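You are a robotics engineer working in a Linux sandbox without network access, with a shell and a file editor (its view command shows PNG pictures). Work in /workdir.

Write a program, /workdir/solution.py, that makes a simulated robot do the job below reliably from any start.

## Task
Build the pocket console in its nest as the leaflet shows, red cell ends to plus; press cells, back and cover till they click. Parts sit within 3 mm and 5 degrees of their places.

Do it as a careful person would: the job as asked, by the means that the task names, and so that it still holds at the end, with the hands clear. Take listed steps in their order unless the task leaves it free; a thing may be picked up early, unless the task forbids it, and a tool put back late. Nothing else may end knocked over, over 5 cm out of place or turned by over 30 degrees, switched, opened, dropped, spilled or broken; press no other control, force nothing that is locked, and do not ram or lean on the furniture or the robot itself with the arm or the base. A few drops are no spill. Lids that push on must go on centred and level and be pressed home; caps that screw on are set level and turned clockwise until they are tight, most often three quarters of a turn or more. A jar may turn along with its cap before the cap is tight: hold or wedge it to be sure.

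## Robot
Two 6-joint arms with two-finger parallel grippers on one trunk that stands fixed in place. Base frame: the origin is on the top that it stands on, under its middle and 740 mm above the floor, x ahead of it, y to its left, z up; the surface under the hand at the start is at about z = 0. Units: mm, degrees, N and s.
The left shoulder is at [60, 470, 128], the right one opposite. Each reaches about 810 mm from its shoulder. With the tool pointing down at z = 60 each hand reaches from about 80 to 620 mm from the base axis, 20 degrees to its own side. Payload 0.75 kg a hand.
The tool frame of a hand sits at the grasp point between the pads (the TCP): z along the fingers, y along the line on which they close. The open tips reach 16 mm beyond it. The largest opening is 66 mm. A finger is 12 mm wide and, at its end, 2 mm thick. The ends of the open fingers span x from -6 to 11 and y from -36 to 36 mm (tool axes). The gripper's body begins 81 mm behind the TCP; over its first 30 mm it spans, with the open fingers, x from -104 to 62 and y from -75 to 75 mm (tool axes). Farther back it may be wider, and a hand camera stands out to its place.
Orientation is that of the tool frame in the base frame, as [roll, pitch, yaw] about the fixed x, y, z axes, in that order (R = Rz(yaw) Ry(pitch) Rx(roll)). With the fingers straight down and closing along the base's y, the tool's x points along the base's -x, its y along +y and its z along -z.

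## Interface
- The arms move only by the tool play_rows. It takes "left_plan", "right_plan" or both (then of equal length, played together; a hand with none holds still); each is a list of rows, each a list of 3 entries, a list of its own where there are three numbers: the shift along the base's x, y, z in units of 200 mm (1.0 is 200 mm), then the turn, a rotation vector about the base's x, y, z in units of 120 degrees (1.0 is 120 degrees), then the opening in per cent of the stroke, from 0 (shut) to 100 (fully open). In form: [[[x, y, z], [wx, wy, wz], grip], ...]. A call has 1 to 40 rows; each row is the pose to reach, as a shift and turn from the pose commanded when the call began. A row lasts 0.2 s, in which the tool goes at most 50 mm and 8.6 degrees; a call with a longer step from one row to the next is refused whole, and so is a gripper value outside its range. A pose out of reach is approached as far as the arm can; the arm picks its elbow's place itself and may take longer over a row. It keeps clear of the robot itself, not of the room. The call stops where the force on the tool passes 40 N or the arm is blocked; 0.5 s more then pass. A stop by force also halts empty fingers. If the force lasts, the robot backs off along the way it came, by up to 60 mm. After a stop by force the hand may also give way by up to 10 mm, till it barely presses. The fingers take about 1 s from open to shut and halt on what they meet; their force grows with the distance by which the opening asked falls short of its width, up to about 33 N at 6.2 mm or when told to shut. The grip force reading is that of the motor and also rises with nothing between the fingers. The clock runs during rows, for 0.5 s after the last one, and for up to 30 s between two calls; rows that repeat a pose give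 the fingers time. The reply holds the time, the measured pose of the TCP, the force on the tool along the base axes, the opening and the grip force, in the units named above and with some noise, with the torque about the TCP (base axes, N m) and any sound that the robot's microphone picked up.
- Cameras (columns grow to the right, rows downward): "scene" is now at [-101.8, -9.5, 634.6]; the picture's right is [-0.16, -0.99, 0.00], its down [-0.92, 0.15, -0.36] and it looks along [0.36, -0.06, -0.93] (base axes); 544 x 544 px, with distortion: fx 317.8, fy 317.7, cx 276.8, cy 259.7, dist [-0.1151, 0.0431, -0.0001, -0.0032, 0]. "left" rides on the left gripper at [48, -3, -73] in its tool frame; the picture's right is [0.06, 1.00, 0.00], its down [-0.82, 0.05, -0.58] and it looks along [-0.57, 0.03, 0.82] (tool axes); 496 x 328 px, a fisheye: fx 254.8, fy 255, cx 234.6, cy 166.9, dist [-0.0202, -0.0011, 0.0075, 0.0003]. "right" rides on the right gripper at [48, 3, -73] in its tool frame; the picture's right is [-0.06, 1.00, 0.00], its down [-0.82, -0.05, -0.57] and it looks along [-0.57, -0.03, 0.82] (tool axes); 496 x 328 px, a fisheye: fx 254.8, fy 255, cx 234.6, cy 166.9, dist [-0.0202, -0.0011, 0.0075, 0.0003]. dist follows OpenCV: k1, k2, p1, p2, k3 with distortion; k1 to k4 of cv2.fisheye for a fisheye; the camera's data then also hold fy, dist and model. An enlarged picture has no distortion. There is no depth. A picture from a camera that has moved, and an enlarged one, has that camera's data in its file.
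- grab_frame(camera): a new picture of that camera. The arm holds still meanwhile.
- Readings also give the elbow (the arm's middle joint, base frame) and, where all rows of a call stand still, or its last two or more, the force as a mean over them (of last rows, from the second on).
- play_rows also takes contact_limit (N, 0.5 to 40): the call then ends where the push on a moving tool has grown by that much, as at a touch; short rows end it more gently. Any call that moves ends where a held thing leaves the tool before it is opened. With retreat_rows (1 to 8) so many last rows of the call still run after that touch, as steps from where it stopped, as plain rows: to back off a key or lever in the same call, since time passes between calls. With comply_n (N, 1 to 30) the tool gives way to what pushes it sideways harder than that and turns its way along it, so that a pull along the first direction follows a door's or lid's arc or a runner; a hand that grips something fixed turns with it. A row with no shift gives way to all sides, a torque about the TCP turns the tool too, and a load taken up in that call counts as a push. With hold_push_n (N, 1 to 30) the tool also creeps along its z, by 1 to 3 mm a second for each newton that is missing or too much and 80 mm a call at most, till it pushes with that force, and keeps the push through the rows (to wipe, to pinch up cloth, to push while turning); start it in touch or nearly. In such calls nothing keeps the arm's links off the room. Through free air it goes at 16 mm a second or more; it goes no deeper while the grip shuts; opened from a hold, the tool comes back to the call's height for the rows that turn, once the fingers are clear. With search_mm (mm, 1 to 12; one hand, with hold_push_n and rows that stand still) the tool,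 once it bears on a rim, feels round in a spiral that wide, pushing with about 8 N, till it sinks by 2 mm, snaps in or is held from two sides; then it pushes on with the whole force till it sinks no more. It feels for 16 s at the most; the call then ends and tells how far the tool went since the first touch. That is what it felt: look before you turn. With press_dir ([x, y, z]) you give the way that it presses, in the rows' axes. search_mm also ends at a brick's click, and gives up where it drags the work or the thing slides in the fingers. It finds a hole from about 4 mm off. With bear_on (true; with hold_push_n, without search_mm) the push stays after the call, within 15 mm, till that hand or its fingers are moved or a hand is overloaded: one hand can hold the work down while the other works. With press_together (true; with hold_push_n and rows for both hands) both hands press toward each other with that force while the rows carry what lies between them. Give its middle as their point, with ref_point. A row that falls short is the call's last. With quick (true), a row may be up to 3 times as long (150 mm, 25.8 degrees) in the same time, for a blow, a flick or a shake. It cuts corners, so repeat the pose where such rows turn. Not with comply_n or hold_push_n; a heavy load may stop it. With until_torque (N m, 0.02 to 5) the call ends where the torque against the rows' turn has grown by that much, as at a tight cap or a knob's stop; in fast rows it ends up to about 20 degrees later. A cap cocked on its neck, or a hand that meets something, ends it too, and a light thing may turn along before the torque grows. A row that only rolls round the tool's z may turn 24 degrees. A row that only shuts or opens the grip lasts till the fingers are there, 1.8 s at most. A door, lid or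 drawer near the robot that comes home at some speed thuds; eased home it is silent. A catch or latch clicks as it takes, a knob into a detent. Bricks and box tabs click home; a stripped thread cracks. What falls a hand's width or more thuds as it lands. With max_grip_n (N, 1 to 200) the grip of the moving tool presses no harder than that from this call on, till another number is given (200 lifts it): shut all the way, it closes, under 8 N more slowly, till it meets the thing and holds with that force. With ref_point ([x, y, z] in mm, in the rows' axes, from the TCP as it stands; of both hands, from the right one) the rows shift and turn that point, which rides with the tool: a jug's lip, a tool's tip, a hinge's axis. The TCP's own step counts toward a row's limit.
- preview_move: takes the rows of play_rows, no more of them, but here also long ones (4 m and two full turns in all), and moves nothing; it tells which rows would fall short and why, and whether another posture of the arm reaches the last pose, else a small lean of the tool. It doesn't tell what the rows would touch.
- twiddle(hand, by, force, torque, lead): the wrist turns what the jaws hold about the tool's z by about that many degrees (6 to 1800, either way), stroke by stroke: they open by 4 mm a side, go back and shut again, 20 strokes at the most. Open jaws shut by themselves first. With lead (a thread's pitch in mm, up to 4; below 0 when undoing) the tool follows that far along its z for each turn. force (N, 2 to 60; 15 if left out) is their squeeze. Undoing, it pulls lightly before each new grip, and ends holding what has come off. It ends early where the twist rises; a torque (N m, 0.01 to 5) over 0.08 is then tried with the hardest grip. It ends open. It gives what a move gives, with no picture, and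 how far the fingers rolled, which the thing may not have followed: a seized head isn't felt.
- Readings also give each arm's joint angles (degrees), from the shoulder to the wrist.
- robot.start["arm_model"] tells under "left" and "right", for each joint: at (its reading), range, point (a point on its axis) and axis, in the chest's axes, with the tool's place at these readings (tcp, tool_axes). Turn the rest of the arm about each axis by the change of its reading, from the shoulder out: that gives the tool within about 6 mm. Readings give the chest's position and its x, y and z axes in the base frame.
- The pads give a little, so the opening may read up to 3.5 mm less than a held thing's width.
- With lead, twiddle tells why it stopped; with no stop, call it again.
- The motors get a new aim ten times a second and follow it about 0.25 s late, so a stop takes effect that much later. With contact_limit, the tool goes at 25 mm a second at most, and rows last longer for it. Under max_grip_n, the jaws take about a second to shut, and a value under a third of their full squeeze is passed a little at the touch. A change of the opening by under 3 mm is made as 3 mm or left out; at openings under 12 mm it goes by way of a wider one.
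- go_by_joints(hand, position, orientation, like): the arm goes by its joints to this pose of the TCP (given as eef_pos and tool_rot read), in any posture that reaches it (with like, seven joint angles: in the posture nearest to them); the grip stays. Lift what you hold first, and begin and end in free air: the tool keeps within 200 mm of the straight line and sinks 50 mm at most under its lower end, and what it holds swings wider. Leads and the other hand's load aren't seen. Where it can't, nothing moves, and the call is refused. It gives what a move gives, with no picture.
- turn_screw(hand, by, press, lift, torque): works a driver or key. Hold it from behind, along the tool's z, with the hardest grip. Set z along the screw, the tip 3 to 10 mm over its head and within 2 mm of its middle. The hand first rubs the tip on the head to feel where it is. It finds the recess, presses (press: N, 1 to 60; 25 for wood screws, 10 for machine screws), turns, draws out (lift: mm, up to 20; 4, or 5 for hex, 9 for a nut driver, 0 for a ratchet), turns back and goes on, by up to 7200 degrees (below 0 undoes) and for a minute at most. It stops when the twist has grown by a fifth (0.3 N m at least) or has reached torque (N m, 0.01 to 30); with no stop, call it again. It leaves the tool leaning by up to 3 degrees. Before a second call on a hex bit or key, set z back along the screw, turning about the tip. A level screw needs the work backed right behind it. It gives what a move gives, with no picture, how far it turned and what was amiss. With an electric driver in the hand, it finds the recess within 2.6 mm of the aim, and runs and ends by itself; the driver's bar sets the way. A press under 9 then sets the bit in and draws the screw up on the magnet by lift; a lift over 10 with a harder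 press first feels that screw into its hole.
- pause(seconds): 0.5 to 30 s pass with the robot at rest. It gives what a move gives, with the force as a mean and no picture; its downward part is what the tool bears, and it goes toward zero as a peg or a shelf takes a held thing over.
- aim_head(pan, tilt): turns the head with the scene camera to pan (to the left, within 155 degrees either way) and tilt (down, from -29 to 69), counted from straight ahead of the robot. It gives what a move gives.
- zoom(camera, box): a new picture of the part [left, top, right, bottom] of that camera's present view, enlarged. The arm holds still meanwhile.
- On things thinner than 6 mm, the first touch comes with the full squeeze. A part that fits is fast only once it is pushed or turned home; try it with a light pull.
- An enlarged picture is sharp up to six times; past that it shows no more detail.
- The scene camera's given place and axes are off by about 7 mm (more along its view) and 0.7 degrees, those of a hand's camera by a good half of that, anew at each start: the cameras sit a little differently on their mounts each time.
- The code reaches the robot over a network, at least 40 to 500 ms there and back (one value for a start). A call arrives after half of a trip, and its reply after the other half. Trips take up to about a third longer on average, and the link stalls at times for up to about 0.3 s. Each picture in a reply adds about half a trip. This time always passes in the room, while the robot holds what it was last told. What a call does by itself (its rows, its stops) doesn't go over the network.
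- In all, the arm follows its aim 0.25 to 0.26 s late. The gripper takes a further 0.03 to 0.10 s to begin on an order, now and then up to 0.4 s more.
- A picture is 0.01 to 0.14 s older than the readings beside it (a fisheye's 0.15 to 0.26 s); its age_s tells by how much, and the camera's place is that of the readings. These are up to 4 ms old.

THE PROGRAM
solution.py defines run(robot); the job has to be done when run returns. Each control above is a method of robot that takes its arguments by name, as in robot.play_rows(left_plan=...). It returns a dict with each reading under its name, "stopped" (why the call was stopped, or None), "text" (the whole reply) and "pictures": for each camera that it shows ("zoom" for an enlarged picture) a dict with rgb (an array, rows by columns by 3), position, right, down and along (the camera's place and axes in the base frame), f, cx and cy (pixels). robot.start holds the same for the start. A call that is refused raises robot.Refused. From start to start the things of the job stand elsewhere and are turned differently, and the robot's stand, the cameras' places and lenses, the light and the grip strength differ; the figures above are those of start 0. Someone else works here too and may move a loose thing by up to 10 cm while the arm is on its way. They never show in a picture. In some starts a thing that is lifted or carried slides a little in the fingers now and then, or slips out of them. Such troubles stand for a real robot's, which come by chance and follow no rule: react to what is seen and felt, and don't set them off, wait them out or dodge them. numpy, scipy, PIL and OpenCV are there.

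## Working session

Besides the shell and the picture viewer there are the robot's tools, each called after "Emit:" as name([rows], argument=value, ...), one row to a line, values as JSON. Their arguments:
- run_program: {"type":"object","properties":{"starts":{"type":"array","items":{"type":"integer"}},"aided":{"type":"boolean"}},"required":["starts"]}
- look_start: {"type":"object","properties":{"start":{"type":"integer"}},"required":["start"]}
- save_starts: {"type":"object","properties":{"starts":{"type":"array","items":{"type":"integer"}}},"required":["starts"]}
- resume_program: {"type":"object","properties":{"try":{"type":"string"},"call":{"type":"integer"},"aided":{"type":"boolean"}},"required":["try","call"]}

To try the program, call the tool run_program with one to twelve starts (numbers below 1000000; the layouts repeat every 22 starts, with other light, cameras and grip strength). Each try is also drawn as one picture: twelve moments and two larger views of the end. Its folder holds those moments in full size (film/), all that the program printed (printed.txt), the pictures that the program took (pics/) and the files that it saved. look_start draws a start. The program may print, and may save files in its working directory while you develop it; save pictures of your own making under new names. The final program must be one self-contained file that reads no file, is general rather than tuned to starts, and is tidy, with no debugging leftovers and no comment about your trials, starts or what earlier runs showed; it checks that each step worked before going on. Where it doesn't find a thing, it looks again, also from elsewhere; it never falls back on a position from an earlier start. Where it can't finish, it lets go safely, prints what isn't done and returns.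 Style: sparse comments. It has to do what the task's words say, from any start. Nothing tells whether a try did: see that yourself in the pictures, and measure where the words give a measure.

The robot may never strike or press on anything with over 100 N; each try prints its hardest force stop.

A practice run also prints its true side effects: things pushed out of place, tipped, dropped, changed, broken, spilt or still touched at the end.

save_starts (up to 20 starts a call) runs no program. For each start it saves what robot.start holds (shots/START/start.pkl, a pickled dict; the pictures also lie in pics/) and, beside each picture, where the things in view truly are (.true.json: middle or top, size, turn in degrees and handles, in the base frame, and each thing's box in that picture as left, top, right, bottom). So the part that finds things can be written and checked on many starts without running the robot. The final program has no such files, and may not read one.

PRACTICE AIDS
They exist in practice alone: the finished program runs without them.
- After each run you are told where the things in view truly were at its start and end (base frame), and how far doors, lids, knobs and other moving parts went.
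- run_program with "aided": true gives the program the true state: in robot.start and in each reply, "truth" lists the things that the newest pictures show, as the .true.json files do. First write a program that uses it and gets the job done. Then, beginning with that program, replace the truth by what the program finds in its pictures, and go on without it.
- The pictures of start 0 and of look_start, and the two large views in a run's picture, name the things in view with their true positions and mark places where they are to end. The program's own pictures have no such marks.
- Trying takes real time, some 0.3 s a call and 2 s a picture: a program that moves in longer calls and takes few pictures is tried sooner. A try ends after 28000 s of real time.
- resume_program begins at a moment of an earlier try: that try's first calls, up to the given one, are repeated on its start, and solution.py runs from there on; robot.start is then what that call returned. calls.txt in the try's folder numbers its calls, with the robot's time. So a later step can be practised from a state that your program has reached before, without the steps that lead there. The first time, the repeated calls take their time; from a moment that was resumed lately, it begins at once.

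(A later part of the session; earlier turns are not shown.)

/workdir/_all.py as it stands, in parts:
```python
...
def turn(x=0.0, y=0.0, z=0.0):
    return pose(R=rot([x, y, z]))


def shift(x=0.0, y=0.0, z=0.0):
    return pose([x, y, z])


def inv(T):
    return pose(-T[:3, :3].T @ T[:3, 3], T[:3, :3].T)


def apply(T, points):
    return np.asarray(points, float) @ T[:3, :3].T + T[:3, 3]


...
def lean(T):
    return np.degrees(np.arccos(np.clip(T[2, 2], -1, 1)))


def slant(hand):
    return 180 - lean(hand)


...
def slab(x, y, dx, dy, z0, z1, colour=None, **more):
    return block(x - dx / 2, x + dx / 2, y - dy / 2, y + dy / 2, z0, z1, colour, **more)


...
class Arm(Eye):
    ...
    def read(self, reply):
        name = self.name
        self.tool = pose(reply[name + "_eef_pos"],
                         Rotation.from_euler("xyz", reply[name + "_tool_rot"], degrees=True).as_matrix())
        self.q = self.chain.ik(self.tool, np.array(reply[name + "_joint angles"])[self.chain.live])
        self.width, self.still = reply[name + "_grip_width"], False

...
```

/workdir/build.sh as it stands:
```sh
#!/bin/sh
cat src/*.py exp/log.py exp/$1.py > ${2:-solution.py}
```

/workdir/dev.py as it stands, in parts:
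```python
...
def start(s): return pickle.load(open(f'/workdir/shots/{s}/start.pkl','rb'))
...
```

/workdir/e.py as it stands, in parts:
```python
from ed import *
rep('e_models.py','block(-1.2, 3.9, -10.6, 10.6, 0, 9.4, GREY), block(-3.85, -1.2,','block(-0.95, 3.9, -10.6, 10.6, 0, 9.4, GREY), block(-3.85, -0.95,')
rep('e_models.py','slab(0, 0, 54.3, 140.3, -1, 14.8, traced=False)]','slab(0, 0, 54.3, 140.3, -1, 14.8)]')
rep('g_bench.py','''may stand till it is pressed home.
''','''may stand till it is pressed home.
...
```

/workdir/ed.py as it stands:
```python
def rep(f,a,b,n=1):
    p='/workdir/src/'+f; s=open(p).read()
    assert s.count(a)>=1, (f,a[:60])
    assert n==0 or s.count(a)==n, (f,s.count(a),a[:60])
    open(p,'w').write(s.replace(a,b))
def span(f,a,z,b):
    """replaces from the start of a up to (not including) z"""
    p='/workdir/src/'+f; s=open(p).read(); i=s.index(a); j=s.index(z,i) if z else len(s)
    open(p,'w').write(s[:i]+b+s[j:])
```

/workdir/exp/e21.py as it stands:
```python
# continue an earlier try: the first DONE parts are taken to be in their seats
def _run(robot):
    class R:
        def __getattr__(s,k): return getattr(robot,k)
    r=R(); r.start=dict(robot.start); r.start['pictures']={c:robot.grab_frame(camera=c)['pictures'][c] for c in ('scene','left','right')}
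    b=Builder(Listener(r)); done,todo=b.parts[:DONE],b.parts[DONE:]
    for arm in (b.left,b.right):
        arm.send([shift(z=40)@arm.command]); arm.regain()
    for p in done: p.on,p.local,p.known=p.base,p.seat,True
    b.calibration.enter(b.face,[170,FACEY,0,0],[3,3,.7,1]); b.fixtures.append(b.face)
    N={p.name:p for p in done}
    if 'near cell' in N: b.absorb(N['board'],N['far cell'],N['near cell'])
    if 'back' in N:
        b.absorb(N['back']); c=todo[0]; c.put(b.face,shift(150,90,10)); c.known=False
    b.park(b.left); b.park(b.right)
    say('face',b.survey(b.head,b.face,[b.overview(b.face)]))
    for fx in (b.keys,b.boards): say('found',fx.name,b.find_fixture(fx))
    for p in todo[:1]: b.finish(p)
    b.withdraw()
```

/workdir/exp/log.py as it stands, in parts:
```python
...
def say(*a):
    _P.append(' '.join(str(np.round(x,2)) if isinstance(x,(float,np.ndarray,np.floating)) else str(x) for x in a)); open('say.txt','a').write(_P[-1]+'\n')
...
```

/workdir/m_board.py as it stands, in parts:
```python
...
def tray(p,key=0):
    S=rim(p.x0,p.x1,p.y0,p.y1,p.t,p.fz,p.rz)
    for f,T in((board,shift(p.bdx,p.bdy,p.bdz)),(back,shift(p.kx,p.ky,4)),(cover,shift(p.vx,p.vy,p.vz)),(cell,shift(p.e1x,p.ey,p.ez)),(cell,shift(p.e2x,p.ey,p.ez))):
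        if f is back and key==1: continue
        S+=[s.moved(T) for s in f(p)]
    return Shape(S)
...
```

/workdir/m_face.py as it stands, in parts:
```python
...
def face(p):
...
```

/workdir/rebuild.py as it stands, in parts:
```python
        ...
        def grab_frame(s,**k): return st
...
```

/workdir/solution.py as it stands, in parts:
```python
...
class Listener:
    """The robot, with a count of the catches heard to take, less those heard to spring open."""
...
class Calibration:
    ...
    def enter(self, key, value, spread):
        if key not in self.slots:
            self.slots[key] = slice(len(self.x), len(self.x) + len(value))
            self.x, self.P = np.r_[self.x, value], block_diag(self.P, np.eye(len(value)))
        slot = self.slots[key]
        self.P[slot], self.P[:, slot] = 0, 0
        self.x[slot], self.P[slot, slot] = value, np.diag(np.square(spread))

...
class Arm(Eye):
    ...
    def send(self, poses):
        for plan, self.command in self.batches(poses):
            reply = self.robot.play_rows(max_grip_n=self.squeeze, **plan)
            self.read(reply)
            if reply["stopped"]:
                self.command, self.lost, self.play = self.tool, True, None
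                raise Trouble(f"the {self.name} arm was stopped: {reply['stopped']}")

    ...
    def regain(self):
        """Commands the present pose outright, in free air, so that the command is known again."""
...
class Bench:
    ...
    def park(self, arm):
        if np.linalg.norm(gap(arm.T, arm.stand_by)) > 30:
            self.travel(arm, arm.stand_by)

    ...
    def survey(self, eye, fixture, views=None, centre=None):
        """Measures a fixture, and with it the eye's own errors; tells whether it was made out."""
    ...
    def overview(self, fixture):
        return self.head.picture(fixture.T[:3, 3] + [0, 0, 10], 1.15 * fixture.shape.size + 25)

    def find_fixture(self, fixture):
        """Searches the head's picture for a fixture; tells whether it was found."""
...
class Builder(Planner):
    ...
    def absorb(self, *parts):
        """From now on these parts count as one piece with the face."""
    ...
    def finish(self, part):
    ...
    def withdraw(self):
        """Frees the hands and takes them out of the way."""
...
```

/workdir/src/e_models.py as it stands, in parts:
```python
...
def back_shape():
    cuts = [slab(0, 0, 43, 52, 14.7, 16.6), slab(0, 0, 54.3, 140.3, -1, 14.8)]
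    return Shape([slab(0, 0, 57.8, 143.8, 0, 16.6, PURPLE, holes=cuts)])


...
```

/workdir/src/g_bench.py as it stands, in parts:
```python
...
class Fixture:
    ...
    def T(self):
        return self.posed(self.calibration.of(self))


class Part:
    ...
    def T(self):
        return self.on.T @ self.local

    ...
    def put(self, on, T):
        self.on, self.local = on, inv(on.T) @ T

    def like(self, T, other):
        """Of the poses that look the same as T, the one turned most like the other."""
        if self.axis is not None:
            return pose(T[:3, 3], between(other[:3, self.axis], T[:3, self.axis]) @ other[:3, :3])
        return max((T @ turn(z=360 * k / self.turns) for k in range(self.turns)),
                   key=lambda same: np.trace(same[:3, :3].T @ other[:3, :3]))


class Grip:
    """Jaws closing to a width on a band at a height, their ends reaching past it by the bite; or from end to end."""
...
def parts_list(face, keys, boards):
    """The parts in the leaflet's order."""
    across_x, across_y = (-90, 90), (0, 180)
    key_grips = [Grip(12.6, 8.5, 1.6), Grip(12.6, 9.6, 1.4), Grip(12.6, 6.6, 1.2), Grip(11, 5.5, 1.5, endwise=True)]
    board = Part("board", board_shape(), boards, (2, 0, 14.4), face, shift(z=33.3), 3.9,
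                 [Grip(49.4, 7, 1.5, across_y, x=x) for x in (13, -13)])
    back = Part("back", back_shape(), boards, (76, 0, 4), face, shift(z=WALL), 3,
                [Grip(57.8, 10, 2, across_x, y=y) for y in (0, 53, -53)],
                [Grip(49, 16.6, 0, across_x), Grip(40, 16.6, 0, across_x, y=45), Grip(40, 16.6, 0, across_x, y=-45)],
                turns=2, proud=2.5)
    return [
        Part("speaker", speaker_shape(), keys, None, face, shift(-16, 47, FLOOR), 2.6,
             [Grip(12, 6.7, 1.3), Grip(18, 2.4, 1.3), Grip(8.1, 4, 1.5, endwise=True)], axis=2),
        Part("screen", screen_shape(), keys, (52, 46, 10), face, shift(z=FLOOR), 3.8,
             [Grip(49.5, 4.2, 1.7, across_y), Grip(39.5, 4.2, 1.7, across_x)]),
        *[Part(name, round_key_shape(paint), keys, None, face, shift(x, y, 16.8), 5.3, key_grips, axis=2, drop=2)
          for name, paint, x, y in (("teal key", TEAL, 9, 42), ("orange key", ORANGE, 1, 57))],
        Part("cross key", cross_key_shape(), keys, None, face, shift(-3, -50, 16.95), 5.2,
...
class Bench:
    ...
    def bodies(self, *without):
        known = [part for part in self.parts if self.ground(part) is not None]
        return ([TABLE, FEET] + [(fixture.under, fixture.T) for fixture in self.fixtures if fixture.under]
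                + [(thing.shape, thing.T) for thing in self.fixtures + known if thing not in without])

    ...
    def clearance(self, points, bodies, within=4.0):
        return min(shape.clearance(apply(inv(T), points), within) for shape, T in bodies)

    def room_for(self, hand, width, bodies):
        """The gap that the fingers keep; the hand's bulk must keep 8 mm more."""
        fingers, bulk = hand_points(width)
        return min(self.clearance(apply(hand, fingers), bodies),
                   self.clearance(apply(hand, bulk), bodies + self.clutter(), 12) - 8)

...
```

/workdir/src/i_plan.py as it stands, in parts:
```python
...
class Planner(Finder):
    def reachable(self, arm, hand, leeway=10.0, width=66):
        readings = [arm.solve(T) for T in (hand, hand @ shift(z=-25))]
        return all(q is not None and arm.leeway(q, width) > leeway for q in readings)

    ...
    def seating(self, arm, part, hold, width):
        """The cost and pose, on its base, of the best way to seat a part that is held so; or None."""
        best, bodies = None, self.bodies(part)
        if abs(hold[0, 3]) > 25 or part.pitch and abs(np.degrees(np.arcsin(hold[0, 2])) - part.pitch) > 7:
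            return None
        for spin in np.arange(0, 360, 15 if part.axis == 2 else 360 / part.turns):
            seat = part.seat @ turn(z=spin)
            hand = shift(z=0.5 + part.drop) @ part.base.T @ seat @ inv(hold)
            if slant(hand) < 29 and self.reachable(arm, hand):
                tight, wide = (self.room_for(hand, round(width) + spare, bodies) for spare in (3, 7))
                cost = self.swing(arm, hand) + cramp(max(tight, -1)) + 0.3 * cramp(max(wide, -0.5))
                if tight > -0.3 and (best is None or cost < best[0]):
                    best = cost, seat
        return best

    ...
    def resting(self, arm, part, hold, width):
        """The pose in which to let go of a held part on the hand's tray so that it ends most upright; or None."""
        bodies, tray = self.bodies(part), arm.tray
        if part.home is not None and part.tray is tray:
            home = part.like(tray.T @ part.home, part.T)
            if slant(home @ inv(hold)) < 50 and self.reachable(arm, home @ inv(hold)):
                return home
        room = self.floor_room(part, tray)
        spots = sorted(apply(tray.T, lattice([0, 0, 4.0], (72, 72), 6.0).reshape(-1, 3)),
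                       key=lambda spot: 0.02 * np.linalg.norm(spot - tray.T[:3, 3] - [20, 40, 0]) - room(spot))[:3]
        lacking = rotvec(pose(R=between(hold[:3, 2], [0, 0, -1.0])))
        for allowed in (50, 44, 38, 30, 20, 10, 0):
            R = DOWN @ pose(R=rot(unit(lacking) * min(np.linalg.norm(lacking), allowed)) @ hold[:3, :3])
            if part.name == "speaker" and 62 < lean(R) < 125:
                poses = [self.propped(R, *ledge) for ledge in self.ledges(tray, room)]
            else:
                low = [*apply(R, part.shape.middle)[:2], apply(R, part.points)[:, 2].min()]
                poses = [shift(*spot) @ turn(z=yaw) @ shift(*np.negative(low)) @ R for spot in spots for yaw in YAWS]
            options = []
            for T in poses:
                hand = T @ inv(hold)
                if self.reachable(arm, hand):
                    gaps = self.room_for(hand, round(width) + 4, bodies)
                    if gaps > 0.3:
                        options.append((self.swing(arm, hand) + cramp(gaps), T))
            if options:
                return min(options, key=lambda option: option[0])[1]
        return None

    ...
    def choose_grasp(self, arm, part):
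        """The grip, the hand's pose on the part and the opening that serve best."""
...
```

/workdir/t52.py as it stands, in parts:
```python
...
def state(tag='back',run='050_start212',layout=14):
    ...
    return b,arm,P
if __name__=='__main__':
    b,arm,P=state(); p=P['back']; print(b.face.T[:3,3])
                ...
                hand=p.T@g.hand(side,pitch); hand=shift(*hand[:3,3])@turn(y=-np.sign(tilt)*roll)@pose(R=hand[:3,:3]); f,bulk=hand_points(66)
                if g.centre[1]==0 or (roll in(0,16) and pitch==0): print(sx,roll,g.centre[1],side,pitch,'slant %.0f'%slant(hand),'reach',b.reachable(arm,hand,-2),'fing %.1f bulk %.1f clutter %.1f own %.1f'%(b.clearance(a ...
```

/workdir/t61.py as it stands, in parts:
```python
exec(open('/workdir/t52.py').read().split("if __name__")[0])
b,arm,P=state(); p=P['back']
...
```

```bash
cd /workdir && python - <<'E'
from ed import *
rep('e_models.py','''    cuts = [slab(0, 0, 43, 52, 14.7, 16.6), slab(0, 0, 54.3, 140.3, -1, 14.8)]
''','''    cuts = [slab(0, 0, 43, 52, 14.7, 16.6), slab(0, 0, 54.3, 140.3, -1, 14.8), slab(0, 0, 43, 52, 5, 30, traced=False)]
''')
rep('g_bench.py','''                [Grip(57.8, 10, 2, across_x, y=y) for y in (0, 53, -53)],
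''','''                [Grip(57.8, 10, 2, across_x, y=y) for y in (0, 53, -53)]
                + [Grip(45.9, 15.6, 3, across_y, y=y) for y in (49, -49)],  # through the window
''')
rep('i_plan.py','''        if abs(hold[0, 3]) > 25 or part.pitch and abs(np.degrees(np.arcsin(hold[0, 2])) - part.pitch) > 7:
''','''        if np.abs(hold[:2, 3]).max() > 25 or part.pitch and abs(np.degrees(np.arcsin(hold[0, 2])) - part.pitch) > 7:
''')
rep('i_plan.py','''            home = part.like(tray.T @ part.home, part.T)
            if slant(home @ inv(hold)) < 50 and self.reachable(arm, home @ inv(hold)):
                return home
''','''            for spin in np.arange(0, 360, 360 / part.turns):
                home = part.like(tray.T @ part.home, part.T) @ turn(z=spin)
                hand = home @ inv(hold)
                if slant(hand) < 50 and self.reachable(arm, hand) and self.room_for(hand, round(width), bodies) > -4:
                    return home
''')
E
awk 'length>120' src/*.py
cat > t60.py <<'E'
exec(open('/workdir/t52.py').read().split("if __name__")[0])
import time
b,arm,P=state(); p=P['back']; print(b.face.T[:3,3], b.boards.T[:3,3],len(p.grips))
for sx,tilt in ((49,43),(-49,-43)):
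    p.put(b.face,b.face.T@shift(sx,-1,26)@turn(y=tilt)@shift(*-p.shape.middle))
    print('pose',sx,tilt,'sunk',b.clearance(apply(p.T,p.points),b.bodies(p))); t=time.time()
    try:
        g,local,op=b.choose_grasp(arm,p); hand=p.T@local
        print(' ',g.width,g.centre,'slant %.0f'%slant(hand),np.round(hand[:3,3]),hand[:3,2].round(2),hand[:3,0].round(2),op,'room',b.room_for(hand,op,b.bodies(p)),'%.1fs'%(time.time()-t), 'rel',slant(local))
        hold=inv(local)
        print('   seating',b.seating(arm,p,hold,g.width) is not None)
        r=b.resting(arm,p,hold,g.width)
        if r is not None:
            h=r@inv(hold); print('   rest',np.round(r[:3,3]),'lean %.0f'%lean(r),'slant %.0f'%slant(h),h[:3,2].round(2),h[:3,0].round(2),'room',b.room_for(h,round(g.width)+4,b.bodies(p)))
        else: print('   no rest')
    except Trouble as e: print(' ',e,'%.1fs'%(time.time()-t))
E
head -20 dev2.py; OMP_NUM_THREADS=1 timeout 500 python t60.py
```

```text
import pickle,json,glob,sys,os,time
src=''.join(open(f).read() for f in sorted(glob.glob('/workdir/src/*.py')))
open('/workdir/_all.py','w').write(src)
_d=open('/workdir/dev.py').read()
exec(compile(src,'/workdir/_all.py','exec'))
exec(_d[_d.index('def start(s)'):])
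_l=open('/workdir/exp/lib0.py').read(); exec(_l[_l.index('def pack('):_l.index('def jump(')])
np.set_printoptions(precision=2,suppress=True,linewidth=200)
def truth(s):
    th={}
    for f in sorted(glob.glob(f'/workdir/shots/{s}/pics/*.true.json')):
        for t in json.load(open(f))['things']: th.setdefault((t['name'],tuple(round(c) for c in t.get('centre',[0]))),t)
    return list(th.values())
class Fx: pass
NAMES={'orange key':'round orange keycap','teal key':'round teal keycap','cross key':'cross keycap','speaker':'small speaker'}
PARTS={p.name:p for p in parts_list(Fx(),Fx(),Fx())}
SHAPES={'face':face_shape(),'key tray':key_tray_shape(),'board tray':board_tray_shape(),**{n:p.shape for n,p in PARTS.items()}}
NEST=nest_shape()
def runlog(d):
    d=d if os.path.isdir(d) else '/workdir/runs/'+d
[170.86 -28.84  -0.07] [146.83 206.81  -0.16] 5
pose 49 43 sunk 0.1532169640808938
  45.9 (0.0, 49, 15.6) slant 17 [225.  18.  28.] [-0.29  0.   -0.96] [ 0.96 -0.02 -0.29] 54 room 4.0 6.0s rel 26.0
   seating False
   rest [221. 190.   4.] lean 0 slant 26 [ 0.43 -0.1  -0.9 ] [ 0.88 -0.2   0.44] room 4.0
pose -49 -43 sunk 0.1532169640808938
  45.9 (0.0, 49, 15.6) slant 2 [118.  20.  28.] [-0.03  0.   -1.  ] [-1.    0.02  0.03] 54 room 3.1751600670368063 15.3s rel 44.99999999999997
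   seating False
   rest [155. 241.   7.] lean 7 slant 38 [-0.    0.62 -0.79] [-0.    0.79  0.62] room 3.138777893551895
```

```bash
cd /workdir && sed -i 's/Grip(45.9, 15.6, 3, across_y/Grip(45.9, 15.6, 4, across_y/' src/g_bench.py && tail -25 exp/log.py && tail -5 exp/e21.py && cat exp/e0.py && OMP_NUM_THREADS=1 timeout 500 python t60.py
```

```text
    robot,self.robot=self.robot,R()
    try: r=_cf(self,path)
    finally: self.robot=robot
    if not r: say('     ORACLE',len(path),round(min(map(self.leeway,path))),self.posed(q=path[-1])[:3,3].round(),box[0][28:130])
    return r
Arm.can_follow=_c
_mv=Arm.move
def _m(self,*poses):
    _mv(self,*poses); LOG.append(dict(kind='move',arm=self.name,t=NOW[0],miss=gap(poses[-1],self.T),T=poses[-1]))
Arm.move=_m
_run=run
def run(robot):
    try: _run(robot)
    except Exception: say(traceback.format_exc()[-1500:]); print('CRASH')
    finally: dump()

_ga=Listener.__getattr__
def _g(self,control):
    f=_ga(self,control)
    def c(**k):
        r=f(**k)
        if r.get('heard'): say('     HEARD',control,r['heard'],self.clicks)
        return r
    return c
Listener.__getattr__=_g
    b.park(b.left); b.park(b.right)
    say('face',b.survey(b.head,b.face,[b.overview(b.face)]))
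    for fx in (b.keys,b.boards): say('found',fx.name,b.find_fixture(fx))
    for p in todo[:1]: b.finish(p)
    b.withdraw()
[170.86 -28.84  -0.07] [146.83 206.81  -0.16] 5
pose 49 43 sunk 0.1532169640808938
  45.9 (0.0, 49, 15.6) slant 17 [224.  18.  27.] [-0.29  0.   -0.96] [ 0.96 -0.02 -0.29] 54 room 4.0 5.6s rel 26.0
   seating False
   rest [221. 190.   4.] lean 0 slant 26 [ 0.43 -0.1  -0.9 ] [ 0.88 -0.2   0.44] room 4.0
pose -49 -43 sunk 0.1532169640808938
  45.9 (0.0, 49, 15.6) slant 2 [118.  20.  27.] [-0.03  0.   -1.  ] [-1.    0.02  0.03] 54 room 3.140265533452471 15.3s rel 44.99999999999997
   seating False
   rest [161. 240.   7.] lean 7 slant 38 [-0.    0.62 -0.79] [-0.    0.79  0.62] room 4.0
```

```bash
cd /workdir && cat > exp/e23.py <<'E'
# continue an earlier try: all up to the cells is taken to be in its seat, and the back lies somewhere by the nest
def _run(robot):
    class R:
        def __getattr__(s,k): return getattr(robot,k)
    r=R(); r.start=dict(robot.start); r.start['pictures']={c:robot.grab_frame(camera=c)['pictures'][c] for c in ('scene','left','right')}
    b=Builder(Listener(r)); done,todo=b.parts[:12],b.parts[12:]
    for arm in (b.left,b.right):
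        arm.send([shift(z=10)@arm.command]); arm.regain()
    for p in done: p.on,p.local,p.known=p.base,p.seat,True
    b.calibration.enter(b.face,[170,-30,0,0],[3,3,.7,1]); b.fixtures.append(b.face)
    N={p.name:p for p in done}
    b.absorb(N['board'],N['far cell'],N['near cell'])
    back=todo[0]; back.on=None; back.known=False
    b.park(b.left); b.park(b.right)
    say('face',b.survey(b.head,b.face,[b.overview(b.face)]))
    for fx in (b.keys,b.boards): say('found',fx.name,b.find_fixture(fx))
    back.put(b.face,shift(215,-30,20))
    try:
        for p in todo: b.finish(p)
    except Trouble as t: print('trouble',t)
    b.withdraw()
E
./build.sh e23 && python -c "import ast;ast.parse(open('solution.py').read())"
```

```text
(no output)
```

Emit:
resume_program(try="058_start234", call=1110)

```text
start 234: the program ran to its end; ended at 2011 s after 353 calls; force stops 0; side effects: none; picture: runs/059_start234/film.png
truly, at the start (base frame, mm): screen module middle [192.0, -219.0, 14.0], turned -90.0 degrees; small speaker middle [141.0, -282.0, 14.0], turned -88.0 degrees; cross keycap middle [77.0, -186.0, 10.0], turned -63.0 degrees; round orange keycap middle [61.0, -337.0, 10.0], turned 176.0 degrees; round teal keycap middle [44.0, -250.0, 6.0], turned -85.0 degrees; shoulder keycap middle [90.0, -231.0, 15.0], turned -90.0 degrees; shoulder keycap middle [90.0, -295.0, 15.0], turned -90.0 degrees; round contact pad middle [194.0, -325.0, 13.0], turned -90.0 degrees; oval contact pad middle [138.0, -323.0, 13.0], turned -90.0 degrees; console main board middle [147.0, 205.0, 20.0], turned -103.0 degrees; small cell middle [80.0, 173.0, 14.0], turned -103.0 degrees; small cell middle [49.0, 180.0, 14.0], turned -103.0 degrees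; console back middle [219.0, 189.0, 12.0], turned -103.0 degrees; battery cover middle [85.0, 266.0, 15.0], turned -103.0 degrees; yellow cloth middle [290.0, 486.0, 16.0], its own corners [[265.0, 555.0, 1.0], [214.0, 472.0, 1.0], [344.0, 367.0, 1.0], [384.0, 545.0, 1.0]], 34% lying open; orange t-shirt middle [298.0, -530.0, 30.0], its own corners (two of the hem, then the upper outer ends) [[221.0, -510.0, 2.0], [288.0, -559.0, 5.0], [286.0, -616.0, 1.0], [243.0, -441.0, 1.0]], the middle of its top edge [396.0, -555.0, 9.0], 18% lying open
truly, at the end (base frame, mm): console back middle [170.0, -30.0, 40.0], turned 90.0 degrees; battery cover middle [170.0, -30.0, 50.0], turned -90.0 degrees; key tray middle [140.0, -265.0, 15.0], turned -90.0 degrees; board tray middle [145.0, 205.0, 15.0], turned -103.0 degrees; yellow cloth middle [290.0, 486.0, 16.0], its own corners [[265.0, 555.0, 1.0], [214.0, 472.0, 1.0], [344.0, 367.0, 1.0], [384.0, 545.0, 1.0]], 34% lying open; orange t-shirt middle [298.0, -530.0, 30.0], its own corners (two of the hem, then the upper outer ends) [[221.0, -510.0, 2.0], [288.0, -559.0, 5.0], [286.0, -616.0, 1.0], [243.0, -441.0, 1.0]], the middle of its top edge [396.0, -555.0, 9.0], 18% lying open; console face middle [170.0, -30.0, 29.0], turned -90.0 degrees; assembly nest middle [170.0, -30.0, 13.0], turned -90.0 degrees; teal handheld middle [220.0, 660.0, 9.0], turned 0.0 degrees; pocket console leaflet middle [416.0, 22.0, 133.0], turned -93.0 degrees; brown mailer right inner wall middle [76.0, 719.0, 2.0], turned to 0.0 degrees (shut 90.0, open 0.0)
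truly, parts that move: brown mailer right inner wall turns from 90 (shut) to 0 (open) degrees: 0 at the start, 0 to 0 on the way, 0 at the end
```

```bash
cd /workdir && cat snap/f8/*.py > solution.py; cat runs/059_start234/printed.txt; grep -v "obs\|push\|creep\|align" runs/059_start234/say.txt | cut -c1-170 | head -110
```

```text
face True
found key tray True
found board tray True
     DRIFT [-0.4  0.3  0.6 -0.  -0.   0. ] 2
1493+42 #12     calibrate left [13] -> None
1493+61 #18    study back [215.  -30.   28.3] [19] -> False
1554+35 #21    look_round [1] -> None
     DRIFT [-0.3  -0.13  0.51 -0.1  -0.    0.01] 2
1614+19 #33    study back [217.19 -43.79  10.45] [7] -> True
1493+140#33   locate back [33] -> None
1633+0  #33    choose_grasp left back [0] -> (grip45.9/15.6 <1.4 49.0 11.8 l160> 54)
1677+5  #35    guide <221.8 17.4 27.8 l158> [4] -> -1.24 [-0.5   0.29  1.24] [0.4 0.3 0.1]
     in hand #36 True [0.87, 0.9] [ 0.01 -0.09 -0.01 -0.14  0.17  0.02] at [-2.08 48.91  3.35] hold z 3.35 w 45.1
1686+9  #36    guide <221.7 17.4 33.4 l158> [7] -> -1.64 [-0.28  0.76 -1.64] [-0.5 -0.2 -0. ]
1633+64 #36   pick left back [23] -> None
     in hand #37 True [0.99, 0.99] [-0.11  0.03  0.11 -0.18  0.16 -0.04] at [-2.19 48.93  3.46] hold z 3.35 w 45.1
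1698+0  #37    resting left back [0] -> <218.3 189.4 3.3 l0>
1709+10 #38    guide <229.4 237.1 15.9 l160> [8] -> 0.40 [ 0.05  0.11 -0.4 ] [ 0.2  0.2 -0.1]
1718+10 #38    let_go left board tray [7] -> None
1698+30 #38   set_down left [18] -> None
1493+235#38  attempt back [75] -> False
1728+24 #44    study back [218.17 189.36  12.02] [8] -> True
1728+24 #44   locate back [8] -> None
1753+0  #44    choose_grasp left back [0] -> (grip57.8/10 <0.0 0.0 8.0 l180> 66)
1777+5  #46    guide <218.1 188.6 11.7 l180> [4] -> 0.07 [ 0.13  0.15 -0.07] [ 0.1  0.2 -0.1]
     in hand #47 True [0.95, 0.93] [ 0.39 -0.13  0.1   0.13 -0.07 -0.05] at [ 0.25 -0.12 -0.33] hold z -0.42 w 57.3
1785+4  #47    guide <218.7 188.3 16.5 l180> [3] -> -0.18 [-0.32  0.2  -0.18] [-0.8 -0.5 -0.1]
1753+38 #47   pick left back [15] -> None
     in hand #48 True [0.94, 0.94] [ 0.17 -0.07 -0.06 -0.18  0.26 -0.15] at [ 0.43 -0.19 -0.38] hold z -0.42 w 57.3
     in hand #51 True [0.93, 0.92] [ 0.01 -0.03  0.03 -0.33  0.01  0.08] at [ 0.44 -0.22 -0.36] hold z -0.42 w 57.3
     DRIFT [ 0.2   0.83 -1.1   0.1   0.    0.  ] 3
     in hand #53 True [0.91, 0.92] [-0.11  0.02  0.08 -0.03 -0.14  0.02] at [ 0.33 -0.19 -0.28] hold z -0.42 w 57.3
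1824+10 #53    guide <171.3 -32.3 39.9 l179> [8] -> 1.67 [-0.21  0.44 -1.67] [ 0.3  0.  -0.1]
1835+10 #53    let_go left face [7] -> None
1792+53 #53   seat left <0.0 0.0 31.8 l0> [31] -> None
1855    #57    SITS back [0.6 2. ] [ 0.6 -0.3  2.  -0.2  0.1  0.1] 0.94 
1866+7  #57    guide <171.8 -32.1 46.9 l180> [6] -> 3.77 [ 0.04 -0.2  -3.77] [ 0.2 -0.1  0.2]
     HEARD play_rows snap 1
     EXTRA {'heard': 'snap'} None
     TEXT heard: snap
1855+28 #57   press left back [19] -> None
1892    #61    SITS back [0.4 0.8] [ 0.4 -0.   0.8 -0.4  0.   0.1] 0.97 C
1728+164#61  attempt back [82] -> True
     WALL 2745 cpu 98
1493+399#61 fit_in back [157] -> None
1892+0  #61    choose_grasp left cover [0] -> (grip46.4/5.7 <0.0 0.0 4.4 l180> 54)
1904+6  #63    guide <87.2 265.3 16.2 l179> [5] -> -0.38 [ 0.46 -1.34  0.38] [0.3 0.2 0.2]
     in hand #64 True [0.85, 0.86] [-0.17 -0.01  0.2   0.16  1.03 -0.02] at [-1.48 -0.02 -0.2 ] hold z -0.4 w 46.1
1912+4  #64    guide <86.8 266.7 20.9 l179> [3] -> -0.95 [ 0.08  2.13 -0.95] [-0.8 -0.1  0. ]
1892+27 #64   pick left cover [16] -> None
     in hand #65 True [0.84, 0.86] [ 0.03  0.03  0.02 -0.09 -0.1  -0.03] at [-1.45  0.01 -0.18] hold z -0.4 w 46.1
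     in hand #67 True [0.74, 0.75] [-0.03 -0.02 -0.03 -0.04  0.03 -0.05] at [-1.49 -0.01 -0.21] hold z -0.4 w 46.1
     DRIFT [-0.    0.23 -1.1   0.1   0.    0.  ] 3
     in hand #69 True [0.81, 0.82] [-0.01 -0.02 -0.01  0.13 -0.08  0.13] at [-1.5  -0.03 -0.23] hold z -0.4 w 46.1
1942+10 #69    guide <171.3 -29.6 49.5 l179> [8] -> 2.23 [-0.21  0.53 -2.23] [ 0.6 -0.1  0.1]
1954+10 #69    let_go left face [7] -> None
1920+44 #69   seat left <0.4 -0.1 45.5 l0> [28] -> None
1972    #73    SITS cover [0.5 2. ] [ 0.5 -0.2  2.   0.   0.1  0.1] 0.96 
1980+9  #73    guide <171.5 -31.5 51.3 l180> [7] -> 3.65 [ 0.02  0.33 -3.65] [ 1.   0.1 -0.1]
     HEARD play_rows snap 1
     EXTRA {'heard': 'snap'} None
     TEXT heard: snap
1972+24 #73   press left cover [16] -> None
2005    #77    SITS cover [0.4 0.3] [ 0.3  0.3  0.3 -0.   0.2  0. ] 0.9 C
1892+113#77  attempt cover [69] -> True
     WALL 3003 cpu 102
1892+113#77 fit_in cover [69] -> None
```

View /workdir/runs/059_start234/film.png

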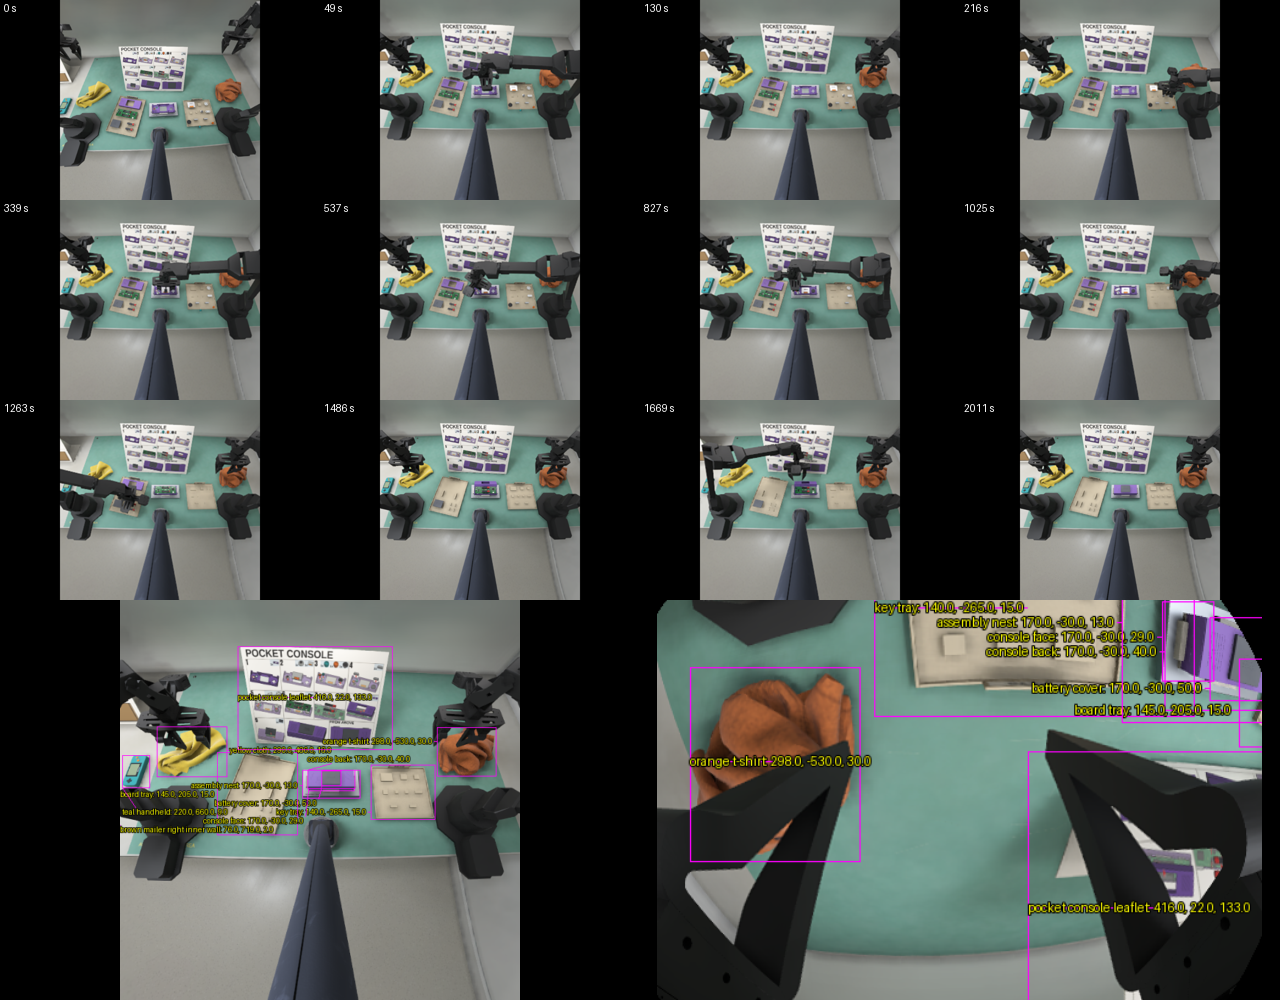

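```bash
cd /workdir && mkdir -p snap/f9 && cp src/*.py snap/f9/ && cat snap/f9/*.py > solution.py && python -c "import ast;ast.parse(open('solution.py').read())" && awk 'length>120' solution.py | wc -l && cat snap/f8/*.py | diff - solution.py; ls runs | sed 's/.*start//' | sort -n | uniq | tail -14 | paste -s
```

```text
0
709c709
<     cuts = [slab(0, 0, 43, 52, 14.7, 16.6), slab(0, 0, 54.3, 140.3, -1, 14.8)]
---
>     cuts = [slab(0, 0, 43, 52, 14.7, 16.6), slab(0, 0, 54.3, 140.3, -1, 14.8), slab(0, 0, 43, 52, 5, 30, traced=False)]
1393c1393,1394
<                 [Grip(57.8, 10, 2, across_x, y=y) for y in (0, 53, -53)],
---
>                 [Grip(57.8, 10, 2, across_x, y=y) for y in (0, 53, -53)]
>                 + [Grip(45.9, 15.6, 4, across_y, y=y) for y in (49, -49)],  # through the window
1764c1765
<         if abs(hold[0, 3]) > 25 or part.pitch and abs(np.degrees(np.arcsin(hold[0, 2])) - part.pitch) > 7:
---
>         if np.abs(hold[:2, 3]).max() > 25 or part.pitch and abs(np.degrees(np.arcsin(hold[0, 2])) - part.pitch) > 7:
1809,1811c1810,1814
<             home = part.like(tray.T @ part.home, part.T)
<             if slant(home @ inv(hold)) < 50 and self.reachable(arm, home @ inv(hold)):
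<                 return home
---
>             for spin in np.arange(0, 360, 360 / part.turns):
>                 home = part.like(tray.T @ part.home, part.T) @ turn(z=spin)
>                 hand = home @ inv(hold)
>                 if slant(hand) < 50 and self.reachable(arm, hand) and self.room_for(hand, round(width), bodies) > -4:
>                     return home
232	233	234	235	236	237	238	239	240	241	242	243	247	251
```

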